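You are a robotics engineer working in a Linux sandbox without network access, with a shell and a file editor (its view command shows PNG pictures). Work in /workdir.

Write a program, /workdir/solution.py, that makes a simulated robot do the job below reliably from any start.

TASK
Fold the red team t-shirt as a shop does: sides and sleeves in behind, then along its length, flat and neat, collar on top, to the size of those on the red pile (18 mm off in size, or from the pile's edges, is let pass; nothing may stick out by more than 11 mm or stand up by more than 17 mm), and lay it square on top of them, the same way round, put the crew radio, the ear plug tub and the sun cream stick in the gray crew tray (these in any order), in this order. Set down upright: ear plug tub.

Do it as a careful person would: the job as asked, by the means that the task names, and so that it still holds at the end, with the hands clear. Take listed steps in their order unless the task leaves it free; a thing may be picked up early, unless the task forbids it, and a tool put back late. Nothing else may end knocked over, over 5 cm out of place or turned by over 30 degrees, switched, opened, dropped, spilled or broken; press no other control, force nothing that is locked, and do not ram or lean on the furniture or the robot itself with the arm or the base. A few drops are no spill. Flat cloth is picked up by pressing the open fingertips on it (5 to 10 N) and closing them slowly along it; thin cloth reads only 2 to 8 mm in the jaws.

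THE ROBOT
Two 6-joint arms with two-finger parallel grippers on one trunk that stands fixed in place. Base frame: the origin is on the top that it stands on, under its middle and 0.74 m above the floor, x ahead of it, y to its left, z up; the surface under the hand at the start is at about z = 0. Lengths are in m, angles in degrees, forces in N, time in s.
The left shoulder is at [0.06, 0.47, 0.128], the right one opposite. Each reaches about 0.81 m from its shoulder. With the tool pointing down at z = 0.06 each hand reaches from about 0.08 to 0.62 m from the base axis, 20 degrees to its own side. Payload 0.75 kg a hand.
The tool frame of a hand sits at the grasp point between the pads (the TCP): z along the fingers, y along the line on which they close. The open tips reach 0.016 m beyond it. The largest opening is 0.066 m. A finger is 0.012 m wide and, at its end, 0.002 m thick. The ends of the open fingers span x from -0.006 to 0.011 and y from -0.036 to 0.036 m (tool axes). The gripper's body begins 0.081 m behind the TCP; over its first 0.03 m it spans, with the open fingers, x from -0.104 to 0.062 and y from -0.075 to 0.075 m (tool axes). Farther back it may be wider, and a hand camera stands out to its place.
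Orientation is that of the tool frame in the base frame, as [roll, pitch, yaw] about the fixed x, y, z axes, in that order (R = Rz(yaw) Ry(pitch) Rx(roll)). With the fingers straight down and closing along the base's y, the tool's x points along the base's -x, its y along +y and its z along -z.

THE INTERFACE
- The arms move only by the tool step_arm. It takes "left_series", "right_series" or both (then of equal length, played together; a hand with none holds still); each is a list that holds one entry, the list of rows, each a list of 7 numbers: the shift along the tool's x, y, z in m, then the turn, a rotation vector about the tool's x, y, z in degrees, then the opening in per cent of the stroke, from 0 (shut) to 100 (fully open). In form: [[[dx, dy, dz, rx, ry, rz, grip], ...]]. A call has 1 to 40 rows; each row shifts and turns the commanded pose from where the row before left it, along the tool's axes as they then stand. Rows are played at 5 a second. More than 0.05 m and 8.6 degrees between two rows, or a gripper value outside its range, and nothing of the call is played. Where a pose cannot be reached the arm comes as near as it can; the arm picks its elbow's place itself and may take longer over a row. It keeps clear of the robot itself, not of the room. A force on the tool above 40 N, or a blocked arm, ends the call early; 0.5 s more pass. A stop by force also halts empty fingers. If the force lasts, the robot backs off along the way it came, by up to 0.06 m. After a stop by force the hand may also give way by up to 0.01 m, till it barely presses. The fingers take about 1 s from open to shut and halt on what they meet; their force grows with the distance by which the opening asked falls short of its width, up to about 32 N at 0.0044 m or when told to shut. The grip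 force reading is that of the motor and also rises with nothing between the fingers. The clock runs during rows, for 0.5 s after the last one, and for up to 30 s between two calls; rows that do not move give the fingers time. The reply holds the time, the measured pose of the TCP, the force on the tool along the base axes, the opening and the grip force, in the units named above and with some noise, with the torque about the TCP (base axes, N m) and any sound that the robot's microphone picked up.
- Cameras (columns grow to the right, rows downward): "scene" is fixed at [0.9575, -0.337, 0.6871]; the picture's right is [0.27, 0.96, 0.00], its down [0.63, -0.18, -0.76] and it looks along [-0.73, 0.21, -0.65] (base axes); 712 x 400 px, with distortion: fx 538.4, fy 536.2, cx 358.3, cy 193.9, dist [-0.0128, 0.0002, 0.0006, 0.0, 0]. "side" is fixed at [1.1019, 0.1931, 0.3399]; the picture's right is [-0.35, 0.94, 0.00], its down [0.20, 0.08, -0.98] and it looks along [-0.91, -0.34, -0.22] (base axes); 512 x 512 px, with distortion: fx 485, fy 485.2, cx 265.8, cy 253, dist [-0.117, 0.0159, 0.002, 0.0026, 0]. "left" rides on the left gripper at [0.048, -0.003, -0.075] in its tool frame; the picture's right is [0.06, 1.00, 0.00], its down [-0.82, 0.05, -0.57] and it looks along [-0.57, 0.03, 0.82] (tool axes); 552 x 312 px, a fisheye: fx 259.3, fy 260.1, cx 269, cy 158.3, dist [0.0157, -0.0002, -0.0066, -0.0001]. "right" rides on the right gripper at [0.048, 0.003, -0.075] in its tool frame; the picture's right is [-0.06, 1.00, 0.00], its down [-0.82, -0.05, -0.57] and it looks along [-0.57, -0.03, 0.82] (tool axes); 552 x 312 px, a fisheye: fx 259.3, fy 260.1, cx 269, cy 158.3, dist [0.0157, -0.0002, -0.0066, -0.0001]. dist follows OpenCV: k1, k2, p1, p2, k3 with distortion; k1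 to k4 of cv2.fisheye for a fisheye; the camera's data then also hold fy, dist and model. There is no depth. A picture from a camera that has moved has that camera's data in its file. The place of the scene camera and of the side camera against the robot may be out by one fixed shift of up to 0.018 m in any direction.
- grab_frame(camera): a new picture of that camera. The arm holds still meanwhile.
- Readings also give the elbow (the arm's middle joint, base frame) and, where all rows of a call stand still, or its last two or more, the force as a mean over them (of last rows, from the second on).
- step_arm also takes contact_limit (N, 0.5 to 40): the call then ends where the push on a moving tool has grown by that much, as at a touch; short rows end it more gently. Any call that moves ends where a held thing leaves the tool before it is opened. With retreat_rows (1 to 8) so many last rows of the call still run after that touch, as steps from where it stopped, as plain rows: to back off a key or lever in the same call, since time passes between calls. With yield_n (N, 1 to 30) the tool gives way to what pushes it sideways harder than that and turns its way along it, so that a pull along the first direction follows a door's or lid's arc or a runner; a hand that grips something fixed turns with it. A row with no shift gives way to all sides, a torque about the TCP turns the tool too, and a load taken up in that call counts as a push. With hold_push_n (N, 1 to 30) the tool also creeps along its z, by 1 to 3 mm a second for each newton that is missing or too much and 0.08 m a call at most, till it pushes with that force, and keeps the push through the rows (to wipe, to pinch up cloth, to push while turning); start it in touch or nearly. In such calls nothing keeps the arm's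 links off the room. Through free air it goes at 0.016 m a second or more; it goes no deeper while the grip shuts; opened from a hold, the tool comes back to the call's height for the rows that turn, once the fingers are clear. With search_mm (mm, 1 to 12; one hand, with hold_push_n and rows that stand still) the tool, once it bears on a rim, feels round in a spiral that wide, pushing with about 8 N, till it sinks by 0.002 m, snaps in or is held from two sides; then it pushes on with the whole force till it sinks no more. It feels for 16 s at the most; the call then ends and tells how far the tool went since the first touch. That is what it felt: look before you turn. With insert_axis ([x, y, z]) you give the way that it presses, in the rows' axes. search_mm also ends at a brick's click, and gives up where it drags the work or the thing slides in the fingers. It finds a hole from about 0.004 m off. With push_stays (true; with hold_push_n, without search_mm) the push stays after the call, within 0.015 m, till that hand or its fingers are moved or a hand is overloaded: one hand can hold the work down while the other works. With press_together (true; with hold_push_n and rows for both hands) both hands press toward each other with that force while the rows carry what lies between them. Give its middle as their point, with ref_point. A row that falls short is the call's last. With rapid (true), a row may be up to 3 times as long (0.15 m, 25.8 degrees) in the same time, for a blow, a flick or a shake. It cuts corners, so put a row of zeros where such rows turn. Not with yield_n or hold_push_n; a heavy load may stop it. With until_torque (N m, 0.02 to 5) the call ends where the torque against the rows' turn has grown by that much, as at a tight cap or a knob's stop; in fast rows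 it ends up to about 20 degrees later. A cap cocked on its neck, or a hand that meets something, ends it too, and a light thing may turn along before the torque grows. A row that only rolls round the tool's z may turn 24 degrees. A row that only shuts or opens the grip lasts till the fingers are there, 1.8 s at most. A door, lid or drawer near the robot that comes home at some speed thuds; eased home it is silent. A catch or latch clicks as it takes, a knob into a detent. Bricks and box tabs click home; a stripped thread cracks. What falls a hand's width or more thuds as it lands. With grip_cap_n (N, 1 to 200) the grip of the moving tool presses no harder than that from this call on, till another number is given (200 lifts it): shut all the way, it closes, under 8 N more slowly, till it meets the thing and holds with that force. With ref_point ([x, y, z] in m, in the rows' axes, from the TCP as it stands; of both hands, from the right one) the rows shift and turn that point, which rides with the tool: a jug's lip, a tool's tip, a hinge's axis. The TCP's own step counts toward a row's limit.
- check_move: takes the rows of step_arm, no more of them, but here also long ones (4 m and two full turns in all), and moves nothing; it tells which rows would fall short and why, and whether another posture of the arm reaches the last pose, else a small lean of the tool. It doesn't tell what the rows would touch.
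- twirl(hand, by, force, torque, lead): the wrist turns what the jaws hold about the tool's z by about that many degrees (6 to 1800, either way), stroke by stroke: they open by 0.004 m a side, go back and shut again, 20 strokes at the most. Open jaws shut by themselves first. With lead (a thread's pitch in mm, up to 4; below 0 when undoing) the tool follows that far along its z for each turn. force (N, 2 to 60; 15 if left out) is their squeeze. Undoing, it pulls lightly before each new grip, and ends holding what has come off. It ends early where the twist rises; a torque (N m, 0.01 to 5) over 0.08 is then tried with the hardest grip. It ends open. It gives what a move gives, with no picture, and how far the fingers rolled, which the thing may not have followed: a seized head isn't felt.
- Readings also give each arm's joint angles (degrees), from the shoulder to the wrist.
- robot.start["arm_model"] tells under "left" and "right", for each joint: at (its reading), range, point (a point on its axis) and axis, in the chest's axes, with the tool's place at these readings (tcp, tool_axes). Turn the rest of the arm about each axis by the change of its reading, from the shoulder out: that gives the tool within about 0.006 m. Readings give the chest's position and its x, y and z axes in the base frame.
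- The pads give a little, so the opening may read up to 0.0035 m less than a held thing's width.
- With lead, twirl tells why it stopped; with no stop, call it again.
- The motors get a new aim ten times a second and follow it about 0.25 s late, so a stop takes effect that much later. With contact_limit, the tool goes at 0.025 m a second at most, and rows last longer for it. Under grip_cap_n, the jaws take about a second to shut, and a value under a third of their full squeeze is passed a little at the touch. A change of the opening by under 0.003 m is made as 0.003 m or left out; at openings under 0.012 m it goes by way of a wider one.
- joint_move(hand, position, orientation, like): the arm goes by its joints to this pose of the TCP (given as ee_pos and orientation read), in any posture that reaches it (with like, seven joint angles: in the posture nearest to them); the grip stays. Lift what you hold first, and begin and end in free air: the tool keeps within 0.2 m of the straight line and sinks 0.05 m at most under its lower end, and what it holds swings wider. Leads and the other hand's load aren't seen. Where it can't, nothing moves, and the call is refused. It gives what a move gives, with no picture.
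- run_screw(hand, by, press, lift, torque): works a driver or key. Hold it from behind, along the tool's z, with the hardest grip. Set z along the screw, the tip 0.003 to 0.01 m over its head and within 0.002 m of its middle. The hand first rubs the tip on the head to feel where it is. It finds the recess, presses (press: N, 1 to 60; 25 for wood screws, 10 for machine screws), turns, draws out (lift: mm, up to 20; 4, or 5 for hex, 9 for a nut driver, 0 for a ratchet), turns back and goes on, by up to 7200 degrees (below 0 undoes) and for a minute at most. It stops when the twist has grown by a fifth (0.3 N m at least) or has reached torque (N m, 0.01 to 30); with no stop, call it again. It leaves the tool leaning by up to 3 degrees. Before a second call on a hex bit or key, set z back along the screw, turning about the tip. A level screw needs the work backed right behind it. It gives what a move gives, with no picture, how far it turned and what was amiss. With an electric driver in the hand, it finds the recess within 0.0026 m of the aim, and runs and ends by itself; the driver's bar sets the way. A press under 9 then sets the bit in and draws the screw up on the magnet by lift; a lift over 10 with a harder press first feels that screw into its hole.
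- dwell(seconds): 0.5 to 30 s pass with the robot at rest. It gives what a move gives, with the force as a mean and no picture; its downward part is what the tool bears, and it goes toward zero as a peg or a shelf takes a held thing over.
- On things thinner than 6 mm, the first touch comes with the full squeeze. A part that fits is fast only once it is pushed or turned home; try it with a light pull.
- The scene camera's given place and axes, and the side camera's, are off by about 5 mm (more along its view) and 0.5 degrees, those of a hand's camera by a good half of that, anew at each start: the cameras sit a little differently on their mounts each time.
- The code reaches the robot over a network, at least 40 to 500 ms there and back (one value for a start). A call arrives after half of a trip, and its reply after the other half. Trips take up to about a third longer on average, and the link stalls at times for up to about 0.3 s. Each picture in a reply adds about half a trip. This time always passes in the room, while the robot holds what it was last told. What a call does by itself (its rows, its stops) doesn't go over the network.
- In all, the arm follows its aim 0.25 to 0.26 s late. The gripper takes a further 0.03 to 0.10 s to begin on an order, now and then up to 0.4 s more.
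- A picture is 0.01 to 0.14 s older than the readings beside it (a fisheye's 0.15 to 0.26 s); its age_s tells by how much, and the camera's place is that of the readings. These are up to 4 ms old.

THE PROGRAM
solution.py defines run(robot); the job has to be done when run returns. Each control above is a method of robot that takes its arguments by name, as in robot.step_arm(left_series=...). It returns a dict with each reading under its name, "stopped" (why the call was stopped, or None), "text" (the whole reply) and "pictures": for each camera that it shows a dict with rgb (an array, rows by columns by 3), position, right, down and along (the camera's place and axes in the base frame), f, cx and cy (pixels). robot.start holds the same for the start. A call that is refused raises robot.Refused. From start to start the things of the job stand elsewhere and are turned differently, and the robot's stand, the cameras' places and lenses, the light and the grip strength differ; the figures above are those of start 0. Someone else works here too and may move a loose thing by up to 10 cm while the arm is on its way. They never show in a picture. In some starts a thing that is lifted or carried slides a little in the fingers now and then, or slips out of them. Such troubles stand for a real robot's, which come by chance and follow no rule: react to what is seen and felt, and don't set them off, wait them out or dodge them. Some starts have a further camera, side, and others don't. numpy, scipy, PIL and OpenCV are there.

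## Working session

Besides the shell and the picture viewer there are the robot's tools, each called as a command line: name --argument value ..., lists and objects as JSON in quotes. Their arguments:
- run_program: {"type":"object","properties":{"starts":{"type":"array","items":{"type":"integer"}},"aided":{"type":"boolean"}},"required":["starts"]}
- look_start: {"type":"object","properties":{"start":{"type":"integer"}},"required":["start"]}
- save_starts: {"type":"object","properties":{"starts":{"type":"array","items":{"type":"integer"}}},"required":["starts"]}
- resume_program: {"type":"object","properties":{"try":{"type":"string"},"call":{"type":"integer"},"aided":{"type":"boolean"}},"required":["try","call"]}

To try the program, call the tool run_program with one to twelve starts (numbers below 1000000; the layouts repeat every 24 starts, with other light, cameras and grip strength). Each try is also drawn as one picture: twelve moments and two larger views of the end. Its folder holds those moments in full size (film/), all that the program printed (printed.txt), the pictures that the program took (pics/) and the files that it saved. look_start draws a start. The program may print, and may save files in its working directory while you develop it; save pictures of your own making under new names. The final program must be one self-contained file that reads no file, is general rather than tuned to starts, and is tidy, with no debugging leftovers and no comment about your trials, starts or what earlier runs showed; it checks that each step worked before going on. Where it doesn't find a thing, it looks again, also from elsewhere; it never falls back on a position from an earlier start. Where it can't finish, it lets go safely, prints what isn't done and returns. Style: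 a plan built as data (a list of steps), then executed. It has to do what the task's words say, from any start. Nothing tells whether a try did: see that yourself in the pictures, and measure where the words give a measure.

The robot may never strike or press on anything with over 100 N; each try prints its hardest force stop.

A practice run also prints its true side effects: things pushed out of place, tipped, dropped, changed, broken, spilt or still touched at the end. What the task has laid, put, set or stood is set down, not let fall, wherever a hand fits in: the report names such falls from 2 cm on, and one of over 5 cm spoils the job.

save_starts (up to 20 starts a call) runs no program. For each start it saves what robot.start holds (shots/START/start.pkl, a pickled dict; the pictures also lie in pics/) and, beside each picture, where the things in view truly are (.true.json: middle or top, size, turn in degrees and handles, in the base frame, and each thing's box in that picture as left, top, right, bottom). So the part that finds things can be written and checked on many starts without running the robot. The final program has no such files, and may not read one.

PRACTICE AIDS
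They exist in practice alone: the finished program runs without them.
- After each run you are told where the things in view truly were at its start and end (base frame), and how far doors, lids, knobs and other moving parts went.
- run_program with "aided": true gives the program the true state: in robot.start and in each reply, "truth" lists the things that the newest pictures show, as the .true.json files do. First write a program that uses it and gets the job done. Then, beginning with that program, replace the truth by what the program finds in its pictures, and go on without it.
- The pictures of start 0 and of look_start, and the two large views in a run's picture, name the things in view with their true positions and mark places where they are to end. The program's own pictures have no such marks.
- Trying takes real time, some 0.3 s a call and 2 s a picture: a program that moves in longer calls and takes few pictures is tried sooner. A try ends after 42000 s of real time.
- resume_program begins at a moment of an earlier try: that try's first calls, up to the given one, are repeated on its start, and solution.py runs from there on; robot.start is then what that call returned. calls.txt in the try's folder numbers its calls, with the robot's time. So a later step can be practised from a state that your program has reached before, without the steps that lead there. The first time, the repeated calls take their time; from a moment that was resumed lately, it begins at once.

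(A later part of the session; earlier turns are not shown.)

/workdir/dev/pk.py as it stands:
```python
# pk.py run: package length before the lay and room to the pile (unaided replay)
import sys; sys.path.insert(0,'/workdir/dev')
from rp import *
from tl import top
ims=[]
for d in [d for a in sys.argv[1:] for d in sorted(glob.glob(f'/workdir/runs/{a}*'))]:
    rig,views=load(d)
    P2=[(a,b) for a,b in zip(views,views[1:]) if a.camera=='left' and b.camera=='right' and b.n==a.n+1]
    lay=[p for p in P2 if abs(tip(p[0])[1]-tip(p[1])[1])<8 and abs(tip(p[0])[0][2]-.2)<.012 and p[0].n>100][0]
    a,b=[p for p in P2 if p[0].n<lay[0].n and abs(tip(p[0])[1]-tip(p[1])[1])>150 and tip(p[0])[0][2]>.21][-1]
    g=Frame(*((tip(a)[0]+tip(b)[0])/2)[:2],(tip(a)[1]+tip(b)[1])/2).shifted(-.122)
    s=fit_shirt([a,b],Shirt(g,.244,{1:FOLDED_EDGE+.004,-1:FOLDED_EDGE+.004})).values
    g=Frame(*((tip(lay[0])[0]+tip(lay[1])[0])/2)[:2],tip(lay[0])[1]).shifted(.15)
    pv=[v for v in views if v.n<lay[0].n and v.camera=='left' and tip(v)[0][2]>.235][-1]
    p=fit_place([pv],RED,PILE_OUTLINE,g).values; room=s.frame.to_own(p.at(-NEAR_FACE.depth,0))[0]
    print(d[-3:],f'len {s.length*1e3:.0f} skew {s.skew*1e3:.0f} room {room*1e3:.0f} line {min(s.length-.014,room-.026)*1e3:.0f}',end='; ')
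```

run_program --starts '[540,541,542,543,544,545,546,547,548,549,550,551]'

```text
start 540: the program ran to its end; ended at 496 s after 289 calls; force stops 0; side effects: none; picture: runs/134_start540/film.png
truly, at the start (base frame, m): red team t-shirt middle [0.321, 0.05, 0.002], its own corners (two of the hem, then the upper outer ends) [[0.581, -0.132, 0.002], [0.581, 0.232, 0.003], [0.194, 0.324, 0.003], [0.194, -0.224, 0.003]], the middle of its top edge [0.097, 0.05, 0.002], 100% lying open; crew radio middle [0.506, -0.24, 0.015], turned 97.0 degrees; gray crew tray top [0.335, -0.35, 0.004], turned 90.0 degrees; ear plug tub middle [0.471, -0.339, 0.023], turned 81.0 degrees; sun cream stick middle [0.522, -0.433, 0.035], turned 108.0 degrees; gray crew tray middle [0.335, -0.35, 0.015], turned 90.0 degrees
truly, at the end (base frame, m): red team t-shirt middle [0.42, 0.46, 0.052], its own corners (two of the hem, then the upper outer ends) [[0.298, 0.423, 0.05], [0.293, 0.502, 0.051], [0.377, 0.417, 0.054], [0.385, 0.525, 0.051]], the middle of its top edge [0.307, 0.48, 0.049], 28% lying open; crew radio middle [0.321, -0.319, 0.019], turned 90.0 degrees; gray crew tray top [0.335, -0.35, 0.004], turned 90.0 degrees; ear plug tub middle [0.376, -0.396, 0.027], turned 121.0 degrees; sun cream stick middle [0.289, -0.399, 0.039], turned 121.0 degrees; folded team t-shirt middle [0.409, 0.457, 0.031], turned 89.0 degrees; gray crew tray middle [0.335, -0.35, 0.015], turned 90.0 degrees; folded team t-shirt middle [0.406, 0.457, 0.01], turned 89.0 degrees
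sun cream stick: it has slid in the fingers; trying again
sun cream stick: it has slid in the fingers; trying again
crew radio: the move ended early: stopped in row 1 (right hand): the held thing left the tool; the commanded pose is now the measured one; trying again

start 541: the program ran to its end; ended at 402 s after 240 calls; force stops 0; side effects: none; picture: runs/134_start541/film.png
truly, at the start (base frame, m): red team t-shirt middle [0.371, 0.05, 0.002], its own corners (two of the hem, then the upper outer ends) [[0.631, -0.132, 0.002], [0.631, 0.232, 0.003], [0.244, 0.324, 0.003], [0.244, -0.224, 0.003]], the middle of its top edge [0.147, 0.05, 0.002], 100% lying open; crew radio middle [0.547, -0.202, 0.015], turned 97.0 degrees; gray crew tray top [0.385, -0.35, 0.004], turned 90.0 degrees; ear plug tub middle [0.565, -0.281, 0.023], turned 67.0 degrees; sun cream stick middle [0.557, -0.417, 0.035], turned 105.0 degrees; folded team t-shirt middle [0.477, 0.426, 0.031], turned 87.0 degrees; folded team t-shirt middle [0.479, 0.426, 0.01], turned 84.0 degrees; gray crew tray middle [0.385, -0.35, 0.015], turned 90.0 degrees
truly, at the end (base frame, m): red team t-shirt middle [0.446, 0.429, 0.053], its own corners (two of the hem, then the upper outer ends) [[0.315, 0.418, 0.054], [0.326, 0.475, 0.052], [0.409, 0.374, 0.062], [0.406, 0.475, 0.051]], the middle of its top edge [0.337, 0.441, 0.047], 26% lying open; crew radio middle [0.369, -0.319, 0.019], turned 90.0 degrees; gray crew tray top [0.385, -0.35, 0.004], turned 90.0 degrees; ear plug tub middle [0.426, -0.394, 0.027], turned 7.0 degrees; sun cream stick middle [0.337, -0.399, 0.039], turned 115.0 degrees; folded team t-shirt middle [0.435, 0.436, 0.031], turned 81.0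 degrees; gray crew tray middle [0.385, -0.35, 0.015], turned 90.0 degrees; folded team t-shirt middle [0.44, 0.444, 0.01], turned 79.0 degrees
Not done: push the pile back to its place (the pile is not back in its place)

start 542: the program ran to its end; ended at 571 s after 306 calls; force stops 0; side effects: none; picture: runs/134_start542/film.png
truly, at the start (base frame, m): red team t-shirt middle [0.321, 0.0, 0.002], its own corners (two of the hem, then the upper outer ends) [[0.581, -0.182, 0.002], [0.581, 0.182, 0.003], [0.194, 0.274, 0.003], [0.194, -0.274, 0.003]], the middle of its top edge [0.097, 0.0, 0.002], 100% lying open; crew radio middle [0.389, -0.239, 0.015], turned 91.0 degrees; gray crew tray top [0.335, -0.4, 0.004], turned 90.0 degrees; ear plug tub middle [0.55, -0.398, 0.023], turned 118.0 degrees; sun cream stick middle [0.525, -0.329, 0.035], turned 122.0 degrees; folded team t-shirt middle [0.361, 0.419, 0.031], turned 107.0 degrees; folded team t-shirt middle [0.363, 0.41, 0.01], turned 105.0 degrees; gray crew tray middle [0.335, -0.4, 0.015], turned 90.0 degrees
truly, at the end (base frame, m): red team t-shirt middle [0.372, 0.424, 0.052], its own corners (two of the hem, then the upper outer ends) [[0.279, 0.33, 0.052], [0.242, 0.411, 0.052], [0.356, 0.352, 0.055], [0.318, 0.459, 0.051]], the middle of its top edge [0.263, 0.389, 0.049], 28% lying open; crew radio middle [0.319, -0.367, 0.019], turned 91.0 degrees; gray crew tray top [0.335, -0.4, 0.004], turned 90.0 degrees; ear plug tub middle [0.374, -0.445, 0.027], turned 104.0 degrees; sun cream stick middle [0.288, -0.449, 0.039], turned 163.0 degrees; folded team t-shirt middle [0.368, 0.421, 0.031], turned 111.0 degrees; folded team t-shirt middle [0.359,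 0.417, 0.01], turned 112.0 degrees; gray crew tray middle [0.335, -0.4, 0.015], turned 90.0 degrees

start 543: the program ran to its end; ended at 490 s after 239 calls; force stops 0; side effects: none; picture: runs/134_start543/film.png
truly, at the start (base frame, m): red team t-shirt middle [0.371, 0.05, 0.002], its own corners (two of the hem, then the upper outer ends) [[0.631, -0.132, 0.002], [0.631, 0.232, 0.003], [0.244, 0.324, 0.003], [0.244, -0.224, 0.003]], the middle of its top edge [0.147, 0.05, 0.002], 100% lying open; crew radio middle [0.566, -0.198, 0.015], turned 71.0 degrees; gray crew tray top [0.385, -0.35, 0.004], turned 90.0 degrees; ear plug tub middle [0.586, -0.372, 0.023], turned 115.0 degrees; sun cream stick middle [0.516, -0.395, 0.035], turned 90.0 degrees; folded team t-shirt middle [0.414, 0.472, 0.031], turned 95.0 degrees; folded team t-shirt middle [0.414, 0.466, 0.01], turned 92.0 degrees; gray crew tray middle [0.385, -0.35, 0.015], turned 90.0 degrees
truly, at the end (base frame, m): red team t-shirt middle [0.416, 0.475, 0.052], its own corners (two of the hem, then the upper outer ends) [[0.294, 0.415, 0.052], [0.29, 0.507, 0.053], [0.387, 0.401, 0.055], [0.381, 0.541, 0.051]], the middle of its top edge [0.301, 0.481, 0.049], 27% lying open; crew radio middle [0.367, -0.319, 0.019], turned 90.0 degrees; gray crew tray top [0.385, -0.35, 0.004], turned 90.0 degrees; ear plug tub middle [0.425, -0.395, 0.027], turned 105.0 degrees; sun cream stick middle [0.337, -0.398, 0.039], turned 101.0 degrees; folded team t-shirt middle [0.405, 0.478, 0.031], turned 95.0 degrees; gray crew tray middle [0.385, -0.35, 0.015], turned 90.0 degrees; folded team t-shirt middle [0.4, 0.473, 0.01], turned 94.0 degrees

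start 544: the program ran to its end; ended at 464 s after 256 calls; force stops 0; side effects: none; picture: runs/134_start544/film.png
truly, at the start (base frame, m): red team t-shirt middle [0.321, 0.05, 0.002], its own corners (two of the hem, then the upper outer ends) [[0.581, -0.132, 0.002], [0.581, 0.232, 0.003], [0.194, 0.324, 0.003], [0.194, -0.224, 0.003]], the middle of its top edge [0.097, 0.05, 0.002], 100% lying open; crew radio middle [0.372, -0.196, 0.015], turned 69.0 degrees; gray crew tray top [0.335, -0.35, 0.004], turned 90.0 degrees; ear plug tub middle [0.492, -0.316, 0.023], turned 80.0 degrees; sun cream stick middle [0.476, -0.453, 0.035], turned 111.0 degrees; folded team t-shirt middle [0.38, 0.485, 0.031], turned 73.0 degrees; folded team t-shirt middle [0.381, 0.481, 0.01], turned 70.0 degrees; gray crew tray middle [0.335, -0.35, 0.015], turned 90.0 degrees
truly, at the end (base frame, m): red team t-shirt middle [0.391, 0.487, 0.052], its own corners (two of the hem, then the upper outer ends) [[0.263, 0.465, 0.051], [0.278, 0.562, 0.05], [0.336, 0.434, 0.055], [0.375, 0.547, 0.051]], the middle of its top edge [0.28, 0.524, 0.049], 29% lying open; crew radio middle [0.32, -0.321, 0.019], turned 91.0 degrees; gray crew tray top [0.335, -0.35, 0.004], turned 90.0 degrees; ear plug tub middle [0.376, -0.397, 0.027], turned 70.0 degrees; sun cream stick middle [0.289, -0.4, 0.039], turned 122.0 degrees; folded team t-shirt middle [0.383, 0.489, 0.031], turned 78.0 degrees; gray crew tray middle [0.335, -0.35, 0.015], turned 90.0 degrees; folded team t-shirt middle [0.381, 0.495, 0.01], turned 76.0 degrees

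start 545: the program ran to its end; ended at 498 s after 251 calls; force stops 0; side effects: none; picture: runs/134_start545/film.png
truly, at the start (base frame, m): red team t-shirt middle [0.321, 0.05, 0.002], its own corners (two of the hem, then the upper outer ends) [[0.581, -0.132, 0.002], [0.581, 0.232, 0.003], [0.194, 0.324, 0.003], [0.194, -0.224, 0.003]], the middle of its top edge [0.097, 0.05, 0.002], 100% lying open; crew radio middle [0.422, -0.208, 0.015], turned 80.0 degrees; gray crew tray top [0.335, -0.35, 0.004], turned 90.0 degrees; ear plug tub middle [0.53, -0.242, 0.023], turned 66.0 degrees; sun cream stick middle [0.476, -0.404, 0.035], turned 100.0 degrees; gray crew tray middle [0.335, -0.35, 0.015], turned 90.0 degrees
truly, at the end (base frame, m): red team t-shirt middle [0.359, 0.515, 0.051], its own corners (two of the hem, then the upper outer ends) [[0.254, 0.413, 0.05], [0.223, 0.506, 0.052], [0.335, 0.449, 0.055], [0.307, 0.551, 0.051]], the middle of its top edge [0.251, 0.489, 0.048], 29% lying open; crew radio middle [0.318, -0.321, 0.019], turned 90.0 degrees; gray crew tray top [0.335, -0.35, 0.004], turned 90.0 degrees; ear plug tub middle [0.378, -0.396, 0.027], turned 106.0 degrees; sun cream stick middle [0.289, -0.4, 0.039], turned 111.0 degrees; folded team t-shirt middle [0.348, 0.507, 0.031], turned 111.0 degrees; gray crew tray middle [0.335, -0.35, 0.015], turned 90.0 degrees; folded team t-shirt middle [0.346, 0.503, 0.01], turned 109.0 degrees

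start 546: the program ran to its end; ended at 451 s after 238 calls; force stops 0; side effects: none; picture: runs/134_start546/film.png
truly, at the start (base frame, m): red team t-shirt middle [0.321, 0.0, 0.002], its own corners (two of the hem, then the upper outer ends) [[0.581, -0.182, 0.002], [0.581, 0.182, 0.003], [0.194, 0.274, 0.003], [0.194, -0.274, 0.003]], the middle of its top edge [0.097, 0.0, 0.002], 100% lying open; crew radio middle [0.463, -0.238, 0.015], turned 105.0 degrees; gray crew tray top [0.335, -0.4, 0.004], turned 90.0 degrees; ear plug tub middle [0.528, -0.411, 0.023], turned 65.0 degrees; sun cream stick middle [0.464, -0.324, 0.035], turned 81.0 degrees; folded team t-shirt middle [0.405, 0.422, 0.031], turned 77.0 degrees; folded team t-shirt middle [0.407, 0.423, 0.01], turned 74.0 degrees; gray crew tray middle [0.335, -0.4, 0.015], turned 90.0 degrees
truly, at the end (base frame, m): red team t-shirt middle [0.427, 0.426, 0.052], its own corners (two of the hem, then the upper outer ends) [[0.292, 0.412, 0.051], [0.315, 0.482, 0.053], [0.368, 0.366, 0.063], [0.42, 0.502, 0.051]], the middle of its top edge [0.317, 0.463, 0.05], 27% lying open; crew radio middle [0.319, -0.368, 0.019], turned 90.0 degrees; gray crew tray top [0.335, -0.4, 0.004], turned 90.0 degrees; ear plug tub middle [0.374, -0.444, 0.027], turned 106.0 degrees; sun cream stick middle [0.287, -0.447, 0.039], turned 52.0 degrees; folded team t-shirt middle [0.416, 0.422, 0.031], turned 79.0 degrees; gray crew tray middle [0.335, -0.4, 0.015], turned 90.0 degrees; folded team t-shirt middle [0.413, 0.432, 0.01], turned 79.0 degrees

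start 547: the program ran to its end; ended at 438 s after 260 calls; force stops 0; side effects: none; picture: runs/134_start547/film.png
truly, at the start (base frame, m): red team t-shirt middle [0.371, 0.05, 0.002], its own corners (two of the hem, then the upper outer ends) [[0.631, -0.132, 0.002], [0.631, 0.232, 0.003], [0.244, 0.324, 0.003], [0.244, -0.224, 0.003]], the middle of its top edge [0.147, 0.05, 0.002], 100% lying open; crew radio middle [0.562, -0.198, 0.015], turned 100.0 degrees; gray crew tray top [0.385, -0.35, 0.004], turned 90.0 degrees; ear plug tub middle [0.589, -0.319, 0.023], turned 123.0 degrees; sun cream stick middle [0.559, -0.413, 0.035], turned 108.0 degrees; folded team t-shirt middle [0.381, 0.474, 0.031], turned 97.0 degrees; folded team t-shirt middle [0.38, 0.466, 0.01], turned 94.0 degrees; gray crew tray middle [0.385, -0.35, 0.015], turned 90.0 degrees
truly, at the end (base frame, m): red team t-shirt middle [0.402, 0.488, 0.051], its own corners (two of the hem, then the upper outer ends) [[0.283, 0.416, 0.051], [0.27, 0.514, 0.048], [0.364, 0.411, 0.056], [0.363, 0.541, 0.051]], the middle of its top edge [0.287, 0.493, 0.049], 27% lying open; crew radio middle [0.367, -0.316, 0.019], turned 90.0 degrees; gray crew tray top [0.385, -0.35, 0.004], turned 90.0 degrees; ear plug tub middle [0.425, -0.393, 0.027], turned 113.0 degrees; sun cream stick middle [0.338, -0.397, 0.039], turned 118.0 degrees; folded team t-shirt middle [0.393, 0.478, 0.031], turned 98.0 degrees; folded team t-shirt middle [0.388, 0.472, 0.01], turned 98.0 degrees; gray crew tray middle [0.385, -0.35, 0.015], turned 90.0 degrees
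Not done: push the pile back to its place (the move ended early: out of reach)

start 548: the program ran to its end; ended at 474 s after 250 calls; force stops 0; side effects: none; picture: runs/134_start548/film.png
truly, at the start (base frame, m): red team t-shirt middle [0.321, 0.1, 0.002], its own corners (two of the hem, then the upper outer ends) [[0.581, -0.082, 0.002], [0.581, 0.282, 0.003], [0.194, 0.374, 0.003], [0.194, -0.174, 0.003]], the middle of its top edge [0.097, 0.1, 0.002], 100% lying open; crew radio middle [0.508, -0.21, 0.015], turned 91.0 degrees; gray crew tray top [0.335, -0.3, 0.004], turned 90.0 degrees; ear plug tub middle [0.491, -0.293, 0.023], turned 87.0 degrees; sun cream stick middle [0.391, -0.425, 0.035], turned 86.0 degrees; gray crew tray middle [0.335, -0.3, 0.015], turned 90.0 degrees
truly, at the end (base frame, m): red team t-shirt middle [0.336, 0.54, 0.052], its own corners (two of the hem, then the upper outer ends) [[0.239, 0.456, 0.049], [0.203, 0.528, 0.052], [0.317, 0.471, 0.058], [0.28, 0.581, 0.051]], the middle of its top edge [0.231, 0.502, 0.048], 28% lying open; crew radio middle [0.319, -0.271, 0.019], turned 91.0 degrees; gray crew tray top [0.335, -0.3, 0.004], turned 90.0 degrees; ear plug tub middle [0.376, -0.346, 0.027], turned 97.0 degrees; sun cream stick middle [0.286, -0.35, 0.039], turned 26.0 degrees; folded team t-shirt middle [0.33, 0.536, 0.031], turned 115.0 degrees; gray crew tray middle [0.335, -0.3, 0.015], turned 90.0 degrees; folded team t-shirt middle [0.328, 0.536, 0.01], turned 114.0 degrees

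start 549: the program ran to its end; ended at 418 s after 233 calls; force stops 0; side effects: none; picture: runs/134_start549/film.png
truly, at the start (base frame, m): red team t-shirt middle [0.321, 0.05, 0.002], its own corners (two of the hem, then the upper outer ends) [[0.581, -0.132, 0.002], [0.581, 0.232, 0.003], [0.194, 0.324, 0.003], [0.194, -0.224, 0.003]], the middle of its top edge [0.097, 0.05, 0.002], 100% lying open; crew radio middle [0.514, -0.242, 0.015], turned 125.0 degrees; gray crew tray top [0.335, -0.35, 0.004], turned 90.0 degrees; ear plug tub middle [0.507, -0.368, 0.023], turned 59.0 degrees; sun cream stick middle [0.541, -0.437, 0.035], turned 115.0 degrees; gray crew tray middle [0.335, -0.35, 0.015], turned 90.0 degrees
truly, at the end (base frame, m): red team t-shirt middle [0.432, 0.485, 0.052], its own corners (two of the hem, then the upper outer ends) [[0.322, 0.414, 0.051], [0.299, 0.509, 0.049], [0.403, 0.408, 0.055], [0.379, 0.533, 0.051]], the middle of its top edge [0.322, 0.458, 0.049], 27% lying open; crew radio middle [0.32, -0.318, 0.019], turned 90.0 degrees; gray crew tray top [0.335, -0.35, 0.004], turned 90.0 degrees; ear plug tub middle [0.377, -0.393, 0.027], turned 49.0 degrees; sun cream stick middle [0.29, -0.398, 0.039], turned 145.0 degrees; gray crew tray middle [0.335, -0.35, 0.015], turned 90.0 degrees; folded team t-shirt middle [0.421, 0.483, 0.031], turned 103.0 degrees; folded team t-shirt middle [0.416, 0.478, 0.01], turned 103.0 degrees

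start 550: the program ran to its end; ended at 651 s after 319 calls; force stops 0; side effects: none; picture: runs/134_start550/film.png
truly, at the start (base frame, m): red team t-shirt middle [0.371, 0.05, 0.002], its own corners (two of the hem, then the upper outer ends) [[0.631, -0.132, 0.002], [0.631, 0.232, 0.003], [0.244, 0.324, 0.003], [0.244, -0.224, 0.003]], the middle of its top edge [0.147, 0.05, 0.002], 100% lying open; crew radio middle [0.521, -0.218, 0.015], turned 91.0 degrees; gray crew tray top [0.385, -0.35, 0.004], turned 90.0 degrees; ear plug tub middle [0.531, -0.315, 0.023], turned 84.0 degrees; sun cream stick middle [0.542, -0.429, 0.035], turned 81.0 degrees; gray crew tray middle [0.385, -0.35, 0.015], turned 90.0 degrees
truly, at the end (base frame, m): red team t-shirt middle [0.398, 0.482, 0.052], its own corners (two of the hem, then the upper outer ends) [[0.28, 0.416, 0.052], [0.266, 0.487, 0.053], [0.366, 0.412, 0.055], [0.357, 0.536, 0.051]], the middle of its top edge [0.292, 0.464, 0.048], 27% lying open; crew radio middle [0.366, -0.318, 0.019], turned 91.0 degrees; gray crew tray top [0.385, -0.35, 0.004], turned 90.0 degrees; ear plug tub middle [0.421, -0.395, 0.027], turned 141.0 degrees; sun cream stick middle [0.337, -0.398, 0.039], turned 91.0 degrees; folded team t-shirt middle [0.388, 0.477, 0.031], turned 102.0 degrees; folded team t-shirt middle [0.385, 0.472, 0.01], turned 102.0 degrees; gray crew tray middle [0.385, -0.35, 0.015], turned 90.0 degrees
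ear plug tub: the move ended early: stopped in row 3 (right hand): the held thing left the tool; the commanded pose is now the measured one; trying again

start 551: the program ran to its end; ended at 470 s after 249 calls; force stops 0; side effects: none; picture: runs/134_start551/film.png
truly, at the start (base frame, m): red team t-shirt middle [0.371, 0.1, 0.002], its own corners (two of the hem, then the upper outer ends) [[0.631, -0.082, 0.002], [0.631, 0.282, 0.003], [0.244, 0.374, 0.003], [0.244, -0.174, 0.003]], the middle of its top edge [0.147, 0.1, 0.002], 100% lying open; crew radio middle [0.563, -0.211, 0.015], turned 76.0 degrees; gray crew tray top [0.385, -0.3, 0.004], turned 90.0 degrees; ear plug tub middle [0.532, -0.333, 0.023], turned 113.0 degrees; sun cream stick middle [0.547, -0.407, 0.035], turned 64.0 degrees; folded team t-shirt middle [0.429, 0.519, 0.031], turned 105.0 degrees; folded team t-shirt middle [0.43, 0.51, 0.01], turned 102.0 degrees; gray crew tray middle [0.385, -0.3, 0.015], turned 90.0 degrees
truly, at the end (base frame, m): red team t-shirt middle [0.433, 0.528, 0.052], its own corners (two of the hem, then the upper outer ends) [[0.328, 0.457, 0.049], [0.301, 0.536, 0.052], [0.412, 0.459, 0.056], [0.376, 0.569, 0.051]], the middle of its top edge [0.322, 0.507, 0.049], 27% lying open; crew radio middle [0.368, -0.271, 0.019], turned 90.0 degrees; gray crew tray top [0.385, -0.3, 0.004], turned 90.0 degrees; ear plug tub middle [0.424, -0.347, 0.027], turned 102.0 degrees; sun cream stick middle [0.339, -0.35, 0.039], turned 74.0 degrees; gray crew tray middle [0.385, -0.3, 0.015], turned 90.0 degrees; folded team t-shirt middle [0.424, 0.523, 0.031], turned 106.0 degrees; folded team t-shirt middle [0.422, 0.517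, 0.01], turned 104.0 degrees
```

```bash
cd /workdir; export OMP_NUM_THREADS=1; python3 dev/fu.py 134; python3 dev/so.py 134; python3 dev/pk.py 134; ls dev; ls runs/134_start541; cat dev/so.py
```

```text
134/540 lay w227 | L[119,113,100] R[109,105,100] w228 fit u[-136,118] v[-102,113] seen 0.83
134/541 lay w215 | L[105,105,99] R[112,108,97] w217 fit u[-132,122] v[-111,104] seen 0.91
134/542 lay w218 | L[112,109,104] R[106,106,106] w218 fit u[-136,119] v[-107,112] seen 0.92
134/543 lay w219 | L[105,105,98] R[114,111,104] w219 fit u[-137,119] v[-108,104] seen 0.88
134/544 lay w221 | L[108,105,102] R[113,110,107] w221 fit u[-134,115] v[-111,108] seen 0.93
134/545 lay w219 | L[109,110,103] R[113,108,101] w223 fit u[-135,115] v[-106,109] seen 0.89
134/546 lay w215 | L[111,108,99] R[105,101,95] w216 fit u[-134,124] v[-105,112] seen 0.94
134/547 lay w221 | L[115,111,103] R[105,101,95] w220 fit u[-135,116] v[-105,114] seen 0.94
134/548 lay w213 | L[108,105,100] R[106,102,100] w214 fit u[-134,114] v[-101,107] seen 0.87
134/549 lay w217 | L[112,109,101] R[107,105,97] w219 fit u[-134,118] v[-107,114] seen 0.90
134/550 lay w215 | L[109,106,98] R[107,103,96] w216 fit u[-133,119] v[-108,105] seen 0.83
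134/551 lay w218 | L[109,106,99] R[107,103,97] w216 fit u[-134,120] v[-107,109] seen 0.94
134/540 size 249x229 fill 0.87 beyond median edge: near,far,left,right [8, 5, 13, 15]
134/541 size 251x218 fill 0.89 beyond median edge: near,far,left,right [4, 4, 5, 12]
134/542 size 248x220 fill 0.88 beyond median edge: near,far,left,right [9, 2, 12, 6]
134/543 size 249x216 fill 0.91 beyond median edge: near,far,left,right [6, 2, 7, 5]
134/544 size 253x219 fill 0.91 beyond median edge: near,far,left,right [11, 1, 5, 6]
134/545 size 250x227 fill 0.90 beyond median edge: near,far,left,right [6, 3, 8, 11]
134/546 size 254x212 fill 0.89 beyond median edge: near,far,left,right [11, 9, 8, 7]
134/547 size 247x219 fill 0.90 beyond median edge: near,far,left,right [8, 2, 9, 9]
134/548 size 247x214 fill 0.92 beyond median edge: near,far,left,right [6, 5, 6, 7]
134/549 size 253x225 fill 0.88 beyond median edge: near,far,left,right [8, 4, 9, 10]
134/550 size 247x212 fill 0.92 beyond median edge: near,far,left,right [4, 3, 8, 6]
134/551 size 249x220 fill 0.90 beyond median edge: near,far,left,right [6, 1, 9, 9]
540 len 238 skew -2 room 260 line 224; 541 len 238 skew 2 room 274 line 224; 542 len 242 skew -4 room 265 line 228; 543 len 236 skew -1 room 264 line 222; 544 len 239 skew -6 room 266 line 225; 545 len 238 skew 2 room 265 line 224; 546 len 241 skew -1 room 271 line 227; 547 len 244 skew -0 room 288 line 230; 548 len 242 skew 1 room 269 line 228; 549 len 244 skew -3 room 267 line 230; 550 len 238 skew 2 room 284 line 224; 551 len 241 skew -3 room 275 line 227; a1.py
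a10.py
a11.py
a12.py
a13.py
a14.py
a15.py
a2.py
a3.pkl
a3.py
a4.py
a5.py
a6.py
a7.py
a8.py
a9.py
b.sh
cam.py
dbg.py
dr.py
dry.py
dv.py
e1.py
e10.py
e11.py
e12.py
e13.py
e14.py
e15.py
e16.py
e17.py
e18.py
e19.py
e2.py
e20.py
e21.py
e22.py
e23.py
e24.py
e25.py
e26.py
e27.py
e28.py
e29.py
e3.py
e30.py
e31.py
e32.py
e4.py
e40.py
e41.py
e5.py
e6.py
e7.py
e8.py
e9.py
ed.py
en.py
ev.py
feas.py
final_077.py
final_087.py
final_096.py
final_099.py
final_125.py
final_132.py
final_133.py
fl.py
fold_common.py
fs.py
fu.py
fv.py
go.sh
hw.py
io_.py
kin.py
l5.py
l5.sh
l6.py
l7.py
lc.py
lg.sh
lib0.py
lk.py
lo.py
lp.py
mkst.py
mkst2.py
mont.py
mt.py
off.py
pileo.py
pk.py
pq.py
pu.py
pv.py
reg.py
rg.py
rp.py
runner.py
rv.py
sc.py
sh.py
sh2.py
sl.py
sm.py
so.py
sp.py
states.pkl
sv.py
t1.py
t2.py
t3.py
t4.py
t5.py
t6.py
t7.py
t8.py
t9.py
tl.py
top.py
tr.py
tr097.py
truth.py
ts.py
ts2.py
tub90.pkl
tub91.pkl
tub93.pkl
two.py
wd.py
x_f.py
x_lay.py
x_lay2.py
x_lay3.py
x_lay4.py
x_lay5.py
x_nochk.py
x_p.py
x_rel.py
x_rel2.py
x_res.py
x_res2.py
x_sm.py
x_sm2.py
x_split.py
x_stick.py
x_t2.py
x_top.py
x_tub.py
xl.sh
cal.pkl
calls.txt
film
film.png
pics
printed.txt
solution.py
# so.py run: outline of the finished stack from the looks during the return (median of several views): size and stick-out per side
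import sys; sys.path.insert(0,'/workdir/dev')
from rp import *
from tl import top
from multiprocessing import Pool
def redmask(im):
    im=im.astype(float); red=(im[...,2]>1.25*im[...,1])&(im[...,2]>45); dark=(im.max(-1)<110)&~red
    return red,ndimage.binary_dilation(ndimage.binary_opening(dark,iterations=2),iterations=3)
def one(d):
    nm=d.split('/')[-1].replace('_start','/')
    try:
        rig,views=load(d)
        pairs=[(a,b) for a,b in zip(views,views[1:]) if a.camera=='left' and b.camera=='right' and b.n==a.n+1 and abs(tip(a)[1]-tip(b)[1])<8 and abs(tip(a)[0][2]-.2)<.012 and a.n>100]
        lv=[v for v in views if v.camera=='left' and v.n>pairs[-1][1].n][-3:]
        S=Shirt(Frame(0,0,0),.244,{1:np.array([.11,.106,.1]),-1:np.array([.11,.106,.1])}); R=[];W=[]
        for v in lv:
            q,_=match_outline([v],RED,PILE_OUTLINE,range(-45,46,5)); f=fit_shirt([v],on_pile(S,q)).values; q=f.frame.shifted(f.length/2+.008)
            im=top(cam(v),q.x,q.y,q.yaw,0.052,box=False); r,k=redmask(im); R.append(r&~k); W.append(~k)
        m=np.sum(R,0)>0.5*np.maximum(np.sum(W,0),0.5); m=ndimage.binary_fill_holes(ndimage.binary_opening(m)); L,n=ndimage.label(m); m=L==L[160,160]
        P=(160-np.argwhere(m)).astype(float); best=None
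        for a in np.radians(np.arange(-8,8.1,.25)):
            Q=P@np.array([[np.cos(a),-np.sin(a)],[np.sin(a),np.cos(a)]]); ar=np.ptp(Q,axis=0).prod()
            if best is None or ar<best[0]: best=ar,Q,a
        size=np.ptp(best[1],axis=0)+1; out=[]
        Q=P
        for ax,s in ((0,-1),(0,1),(1,1),(1,-1)):
            o=np.round(Q[:,1-ax]); e=np.array([(s*Q[o==k,ax]).max() for k in np.unique(o)]); out.append(int(e.max()-np.median(e)))
        cs,_=cv2.findContours(m.astype(np.uint8),0,1); cv2.drawContours(im,cs,-1,(0,255,255),1); cv2.putText(im,nm,(2,12),0,0.45,(255,0,0),1)
        return f'{nm} size {size[0]:.0f}x{size[1]:.0f} fill {m.sum()/size.prod():.2f} beyond median edge: near,far,left,right {out}',im
    except Exception as e: return f'{nm} {e!r}',np.zeros((320,320,3),np.uint8)
if __name__=='__main__':
    ds=[d for a in sys.argv[1:] for d in sorted(glob.glob(f'/workdir/runs/{a}*'))]
    rows=Pool(4).map(one,ds); print('\n'.join(r[0] for r in rows)); ims=[r[1] for r in rows]
    while len(ims)%4: ims.append(np.zeros_like(ims[0]))
    cv2.imwrite('/workdir/view/a.png',np.vstack([np.hstack(ims[i:i+4]) for i in range(0,len(ims),4)]))
```

View /workdir/view/a.png

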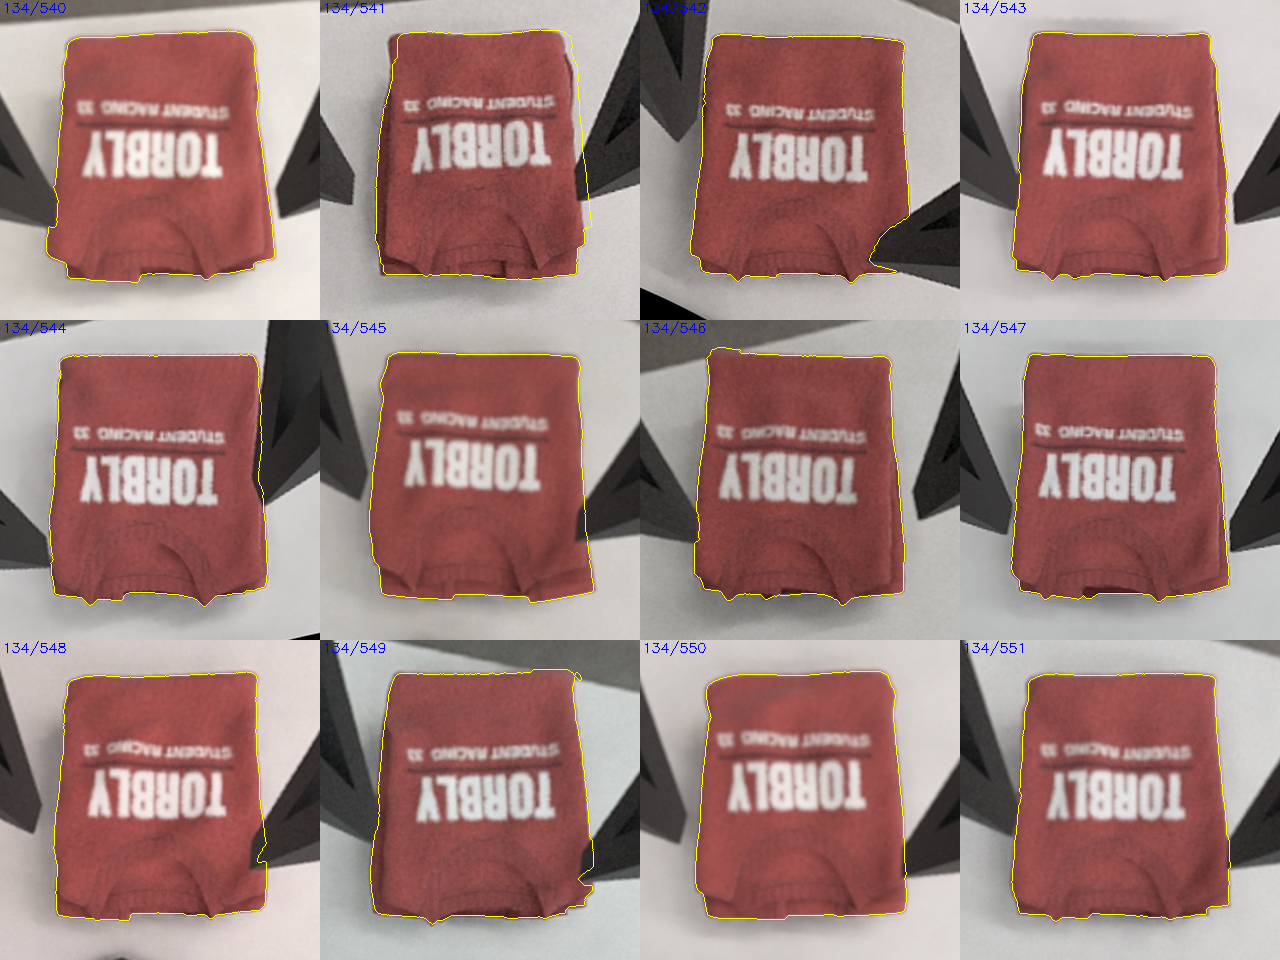

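```bash
cd /workdir; cat dev/rp.py dev/pq.py dev/fu.py; cat runs/134_start541/calls.txt | sed -n 125,185p | cut -c1-200
```

```text
# offline replay of an unaided run: load(d) -> rig, views (calibrated)
import glob, json, sys, os, pickle
sys.path.insert(0,'/workdir/dev')
exec(''.join(open(f).read() for f in sorted(glob.glob('/workdir/src/[0-9]*.py'))))
np.set_printoptions(linewidth=200, suppress=True, precision=3)
def mount(h):
    s = 1 if h == 'left' else -1
    r = unit(np.array([0.06*s, .9982, 0])); a = unit(np.array([-.5732, .0345*s, .8188])); a = unit(a - r*(a@r))
    return np.array([.0475, -.003*s, -.075]), np.column_stack([r, np.cross(a, r), a])
class FakeRig:
    def __init__(s):
        s.arms = {n: Arm(n) for n in HANDS}; s.scene_errors = np.zeros(6); s.reply = {}
        for a in s.arms.values(): a.pose = a.rest_pose
def load(d):
    rig = FakeRig(); views = []
    for f in sorted(glob.glob(d + '/pics/*.png')):
        n, cam = os.path.basename(f)[:-4].split('_')
        if n == '000' or cam == 'side': continue
        p = json.load(open(f[:-4] + '.json')); p['rgb'] = cv2.imread(f)[:, :, ::-1].copy()
        if cam in HANDS:
            mp, mA = mount(cam); A = np.column_stack([p['right'], p['down'], p['along']]); U, _, Vt = np.linalg.svd(A); T = U @ Vt @ mA.T
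            rig.reply = {cam + '_ee_pos': np.array(p['position']) - T @ mp, cam + '_orientation': Rotation.from_matrix(T).as_euler('xyz', degrees=True)}
        v = View(rig, cam, p); v.n = int(n); views.append(v)
    cf = d + '/cal.pkl'
    if os.path.exists(cf): rig.scene_errors, rig.arms['left'].errors, rig.arms['right'].errors, rig.open = pickle.load(open(cf, 'rb'))
    else:
        rough, _ = match_outline(views[:3], RED, Shirt(Frame(0, 0, 0)).own_outline(), range(-30, 31, 3))
        rig.open = astuple(calibrate(rig, views[:19], rough))
        pickle.dump((rig.scene_errors, rig.arms['left'].errors, rig.arms['right'].errors, rig.open), open(cf, 'wb'))
    return rig, views
def cam(v):
    p, A = v.place(); c = dict(v.picture); c['position'] = p; c['right'], c['down'], c['along'] = A.T; c['name'] = v.camera; return c
def tip(v):
    tcp, A = v.rig.arms[v.camera].true_tcp(v.joints); return tcp + TIP * A[:, 2], np.degrees(np.arctan2(-A[0, 1], A[1, 1]))
def mm(x): return np.round(np.asarray(x, float) * 1e3).astype(int).tolist()
def fr(f): return f'({f.x*1e3:.0f},{f.y*1e3:.0f},{f.yaw:.1f})' if f else 'None'
def sh(s): return f'{fr(s.frame)} len {s.length*1e3:.0f} skew {s.skew*1e3:.0f} ' + ' '.join(f'{k}:{mm(v)}' for k, v in s.edges.items())
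if __name__ == '__main__':
    rig, views = load(glob.glob('/workdir/runs/' + sys.argv[1] + '*')[0]); print(rig.open)
    for v in views[19:]:
        if v.camera in HANDS: t, y = tip(v); print(v.n, v.camera, mm(t), round(y, 1))
import sys; sys.path.insert(0,'/workdir/dev')
from rp import *
from multiprocessing import Pool
def one(d):
    rig,views=load(d); s=d[-3:]+': '; 
    pairs=[(a,b) for a,b in zip(views,views[1:]) if a.camera=='left' and b.camera=='right' and b.n==a.n+1]
    used={v.n for p in pairs for v in p}; last=0; n=[0]
    for v in views[19:]:
        if v.n in used or v.camera=='scene':
            if n[-1]: n.append(0); s+='| '
        elif v.camera=='left':
            n[-1]+=1
            if FULL:
                q,sc=match_outline([v],RED,PILE_OUTLINE,range(-45,46,5),[np.array([[0,-.2,0],[.33,-.2,0],[.33,.16,0],[0,.16,0]])]); s+=fr(fit_place([v],RED,PILE_OUTLINE,q).values)
    return s+str(n) if FULL else d[-3:]+str(n[1:3])
FULL=len(sys.argv)>2
print(*Pool(4).map(one,sorted(glob.glob(f'/workdir/runs/{sys.argv[1]}*'))),sep='\n' if FULL else ' ')
# fu.py run... : unaided runs; shirt on the pile after lay / after smoothing (pile frame as fitted before the lay), and last look
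import sys; sys.path.insert(0,'/workdir/dev')
from rp import *
from tl import top
from multiprocessing import Pool
def edges(vs,p):
    E=[]; half=[]; 
    for v,side in zip(vs,(1,-1)):
        c=cam(v); im=top(c,p.x,p.y,p.yaw,0.058,box=False).astype(float); red=(im[...,2]>1.25*im[...,1])&(im[...,2]>45); red=ndimage.binary_opening(red,iterations=1)
        red=red[:,:160] if side>0 else red[:,:159:-1]
        e=np.where(red.any(1),160-red.argmax(1),0); E.append([int(e[200:285].max()),int(e[120:200].max()),int(e[38:120].max())])
        im=top(c,p.x,p.y,p.yaw,0.058); half.append(im[:,:160] if side>0 else im[:,160:])
    return E,np.hstack(half)
def one(d):
    nm=d.split('/')[-1].replace('_start','/')
    try:
        rig,views=load(d); sc=[i for i,v in enumerate(views) if v.camera=='scene']
        pairs=[(a,b) for a,b in zip(views,views[1:]) if a.camera=='left' and b.camera=='right' and b.n==a.n+1 and abs(tip(a)[1]-tip(b)[1])<8 and abs(tip(a)[0][2]-.2)<.012 and a.n>100]
        a,b=pairs[0]; yaw=(tip(a)[1]+tip(b)[1])/2; g=Frame(*((tip(a)[0]+tip(b)[0])/2)[:2],yaw).shifted(.15)
        pv=[v for v in views if v.n<a.n and v.camera=='left' and tip(v)[0][2]>.235][-1]
        p=fit_place([pv],RED,PILE_OUTLINE,g).values.shifted(-PILE_OFFSET)
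        E0,im0=edges(pairs[0],p); E,im1=edges(pairs[-1],p)
        f=fit_shirt(list(pairs[-1]),on_pile(Shirt(p,.244,{1:FOLDED_EDGE,-1:FOLDED_EDGE}),p.shifted(PILE_OFFSET))); c=p.to_own(f.values.outline())
        s=f"{nm} lay w{max(E0[0])+max(E0[1])} | L{E[0]} R{E[1]} w{max(E[0])+max(E[1])} fit u{mm([c[:,0].min(),c[:,0].max()])} v{mm([c[:,1].min(),c[:,1].max()])} seen {f.seen:.2f}"
        lv=[v for v in views if v.camera=='left'][-1]; t,y=tip(lv)
        q,_=match_outline([lv],RED,PILE_OUTLINE,range(-45,46,5)); f=fit_shirt([lv],on_pile(f.values,q)).values; q=f.frame.shifted(f.length/2)
        im2=top(cam(lv),q.x,q.y,q.yaw,0.058); cv2.putText(im1,nm,(2,12),0,0.45,(255,0,0),1)
        return s.replace(', ',','),np.vstack([im1,im2])
    except Exception as e: return f'{nm} {e!r}',np.zeros((640,320,3),np.uint8)
if __name__=='__main__':
    ds=[d for a in sys.argv[1:] for d in sorted(glob.glob(f'/workdir/runs/{a}*'))]
    rows=Pool(4).map(one,ds); print('\n'.join(r[0] for r in rows)); ims=[r[1] for r in rows]
    while len(ims)%6: ims.append(np.zeros_like(ims[0]))
    cv2.imwrite('/workdir/view/a.png',np.vstack([np.hstack(ims[i:i+6]) for i in range(0,len(ims),6)]))
125 208.2 s step_arm
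126 210.8 s step_arm
127 214.1 s step_arm
128 216.7 s step_arm
129 216.8 s grab_frame
130 216.9 s grab_frame
131 219.1 s step_arm
132 223.1 s step_arm
133 224.9 s step_arm
134 225.8 s step_arm
135 227.8 s step_arm
136 229.6 s step_arm
137 230.5 s step_arm
138 234.1 s step_arm
139 236.7 s step_arm
140 236.7 s grab_frame
141 236.8 s grab_frame
142 239.0 s step_arm
143 239.9 s step_arm
144 244.1 s step_arm
145 247.8 s step_arm
146 249.2 s step_arm
147 253.0 s step_arm
148 255.1 s step_arm
149 255.2 s grab_frame
150 257.1 s step_arm
151 261.6 s step_arm
152 263.6 s step_arm
153 265.0 s step_arm
154 268.8 s step_arm
155 270.9 s step_arm
156 271.0 s grab_frame
157 273.0 s step_arm
158 277.5 s step_arm
159 279.6 s step_arm
160 281.0 s step_arm
161 285.0 s step_arm
162 286.9 s step_arm
163 287.0 s grab_frame
164 292.2 s step_arm
165 295.6 s step_arm
166 297.0 s step_arm
167 301.8 s step_arm
168 301.8 s grab_frame
169 307.2 s step_arm
170 312.6 s step_arm
171 314.0 s step_arm
172 317.7 s step_arm
173 317.8 s grab_frame
174 319.3 s step_arm
175 320.4 s step_arm
176 321.2 s step_arm
177 322.0 s joint_move
178 323.2 s step_arm
179 323.9 s step_arm
180 324.7 s joint_move
181 326.1 s step_arm
182 326.1 s grab_frame
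183 328.8 s step_arm
184 330.0 s step_arm
185 330.1 s grab_frame
```

```bash
cd /workdir; export OMP_NUM_THREADS=1; python3 dev/pq.py 134_start541 f; python3 dev/pq.py 134_start547 f; python3 dev/rp.py 134_start541 | grep left | tail -12; python3 dev/rp.py 134_start547 | grep left | tail -12; grep -n "" runs/134_start547/calls.txt | sed -n 150,205p | cut -d: -f2- | tr '\n' ';'
```

```text
541: (485,427,-3.8)(483,428,-3.4)| (445,11,1.9)| (483,427,-3.4)(482,320,7.8)(489,202,3.6)(487,83,1.3)(485,51,2.1)| (497,161,1.7)(489,191,3.9)(486,213,-0.7)(472,263,5.5)(439,436,-6.3)[2, 1, 5, 5]
547: (390,477,6.4)(388,477,6.5)| (444,19,-3.5)| (388,477,6.6)(422,366,12.7)(440,304,5.7)(495,305,1.4)(504,198,3.1)(505,76,-1.6)(502,33,-0.9)| (520,141,-2.6)(485,194,-3.0)(487,225,-1.0)(450,417,10.8)(425,497,11.8)(400,498,13.2)(399,486,11.4)[2, 1, 7, 7]
123 left [372, 362, 271] -19.4
129 left [372, 272, 263] -32.7
135 left [364, 191, 256] -43.0
141 left [365, 170, 254] -44.8
144 left [307, 110, 108] -86.8
154 left [330, 157, 200] 2.0
167 left [330, 158, 200] 1.9
177 left [355, 247, 263] -37.6
185 left [351, 264, 264] -35.5
193 left [351, 277, 267] -33.9
199 left [347, 309, 271] -29.5
205 left [361, 443, 276] -5.6
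147 left [371, 186, 255] -42.4
153 left [372, 160, 252] -44.5
156 left [319, 110, 108] -90.7
166 left [351, 145, 200] -0.9
178 left [352, 144, 202] -1.0
188 left [370, 231, 262] -37.5
196 left [369, 259, 263] -34.1
204 left [368, 283, 265] -31.2
210 left [336, 417, 280] -10.7
216 left [333, 483, 280] 3.1
221 left [319, 485, 280] 4.1
227 left [315, 475, 280] 1.4
150 253.8 s grab_frame;151 253.9 s grab_frame;152 256.1 s step_arm;153 256.9 s step_arm;154 260.9 s step_arm;155 264.6 s step_arm;156 266.0 s step_arm;157 269.7 s step_arm;158 271.9 s step_arm;159 271.9 s grab_frame;160 273.8 s step_arm;161 278.0 s step_arm;162 280.1 s step_arm;163 281.4 s step_arm;164 285.0 s step_arm;165 286.9 s step_arm;166 286.9 s grab_frame;167 288.6 s step_arm;168 292.8 s step_arm;169 294.9 s step_arm;170 296.5 s step_arm;171 300.0 s step_arm;172 302.0 s step_arm;173 302.0 s grab_frame;174 307.0 s step_arm;175 312.4 s step_arm;176 313.7 s step_arm;177 318.3 s step_arm;178 318.3 s grab_frame;179 323.0 s step_arm;180 326.5 s step_arm;181 327.8 s step_arm;182 332.0 s step_arm;183 332.0 s grab_frame;184 334.9 s step_arm;185 338.3 s step_arm;186 339.8 s step_arm;187 342.1 s step_arm;188 342.1 s grab_frame;189 346.3 s step_arm;190 349.6 s step_arm;191 350.9 s step_arm;192 354.7 s step_arm;193 354.8 s grab_frame;194 356.9 s step_arm;195 358.0 s step_arm;196 358.8 s step_arm;197 360.9 s joint_move;198 362.1 s step_arm;199 362.8 s step_arm;200 363.6 s joint_move;201 364.9 s step_arm;202 365.0 s grab_frame;203 367.6 s step_arm;204 368.8 s step_arm;205 368.8 s grab_frame;
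```

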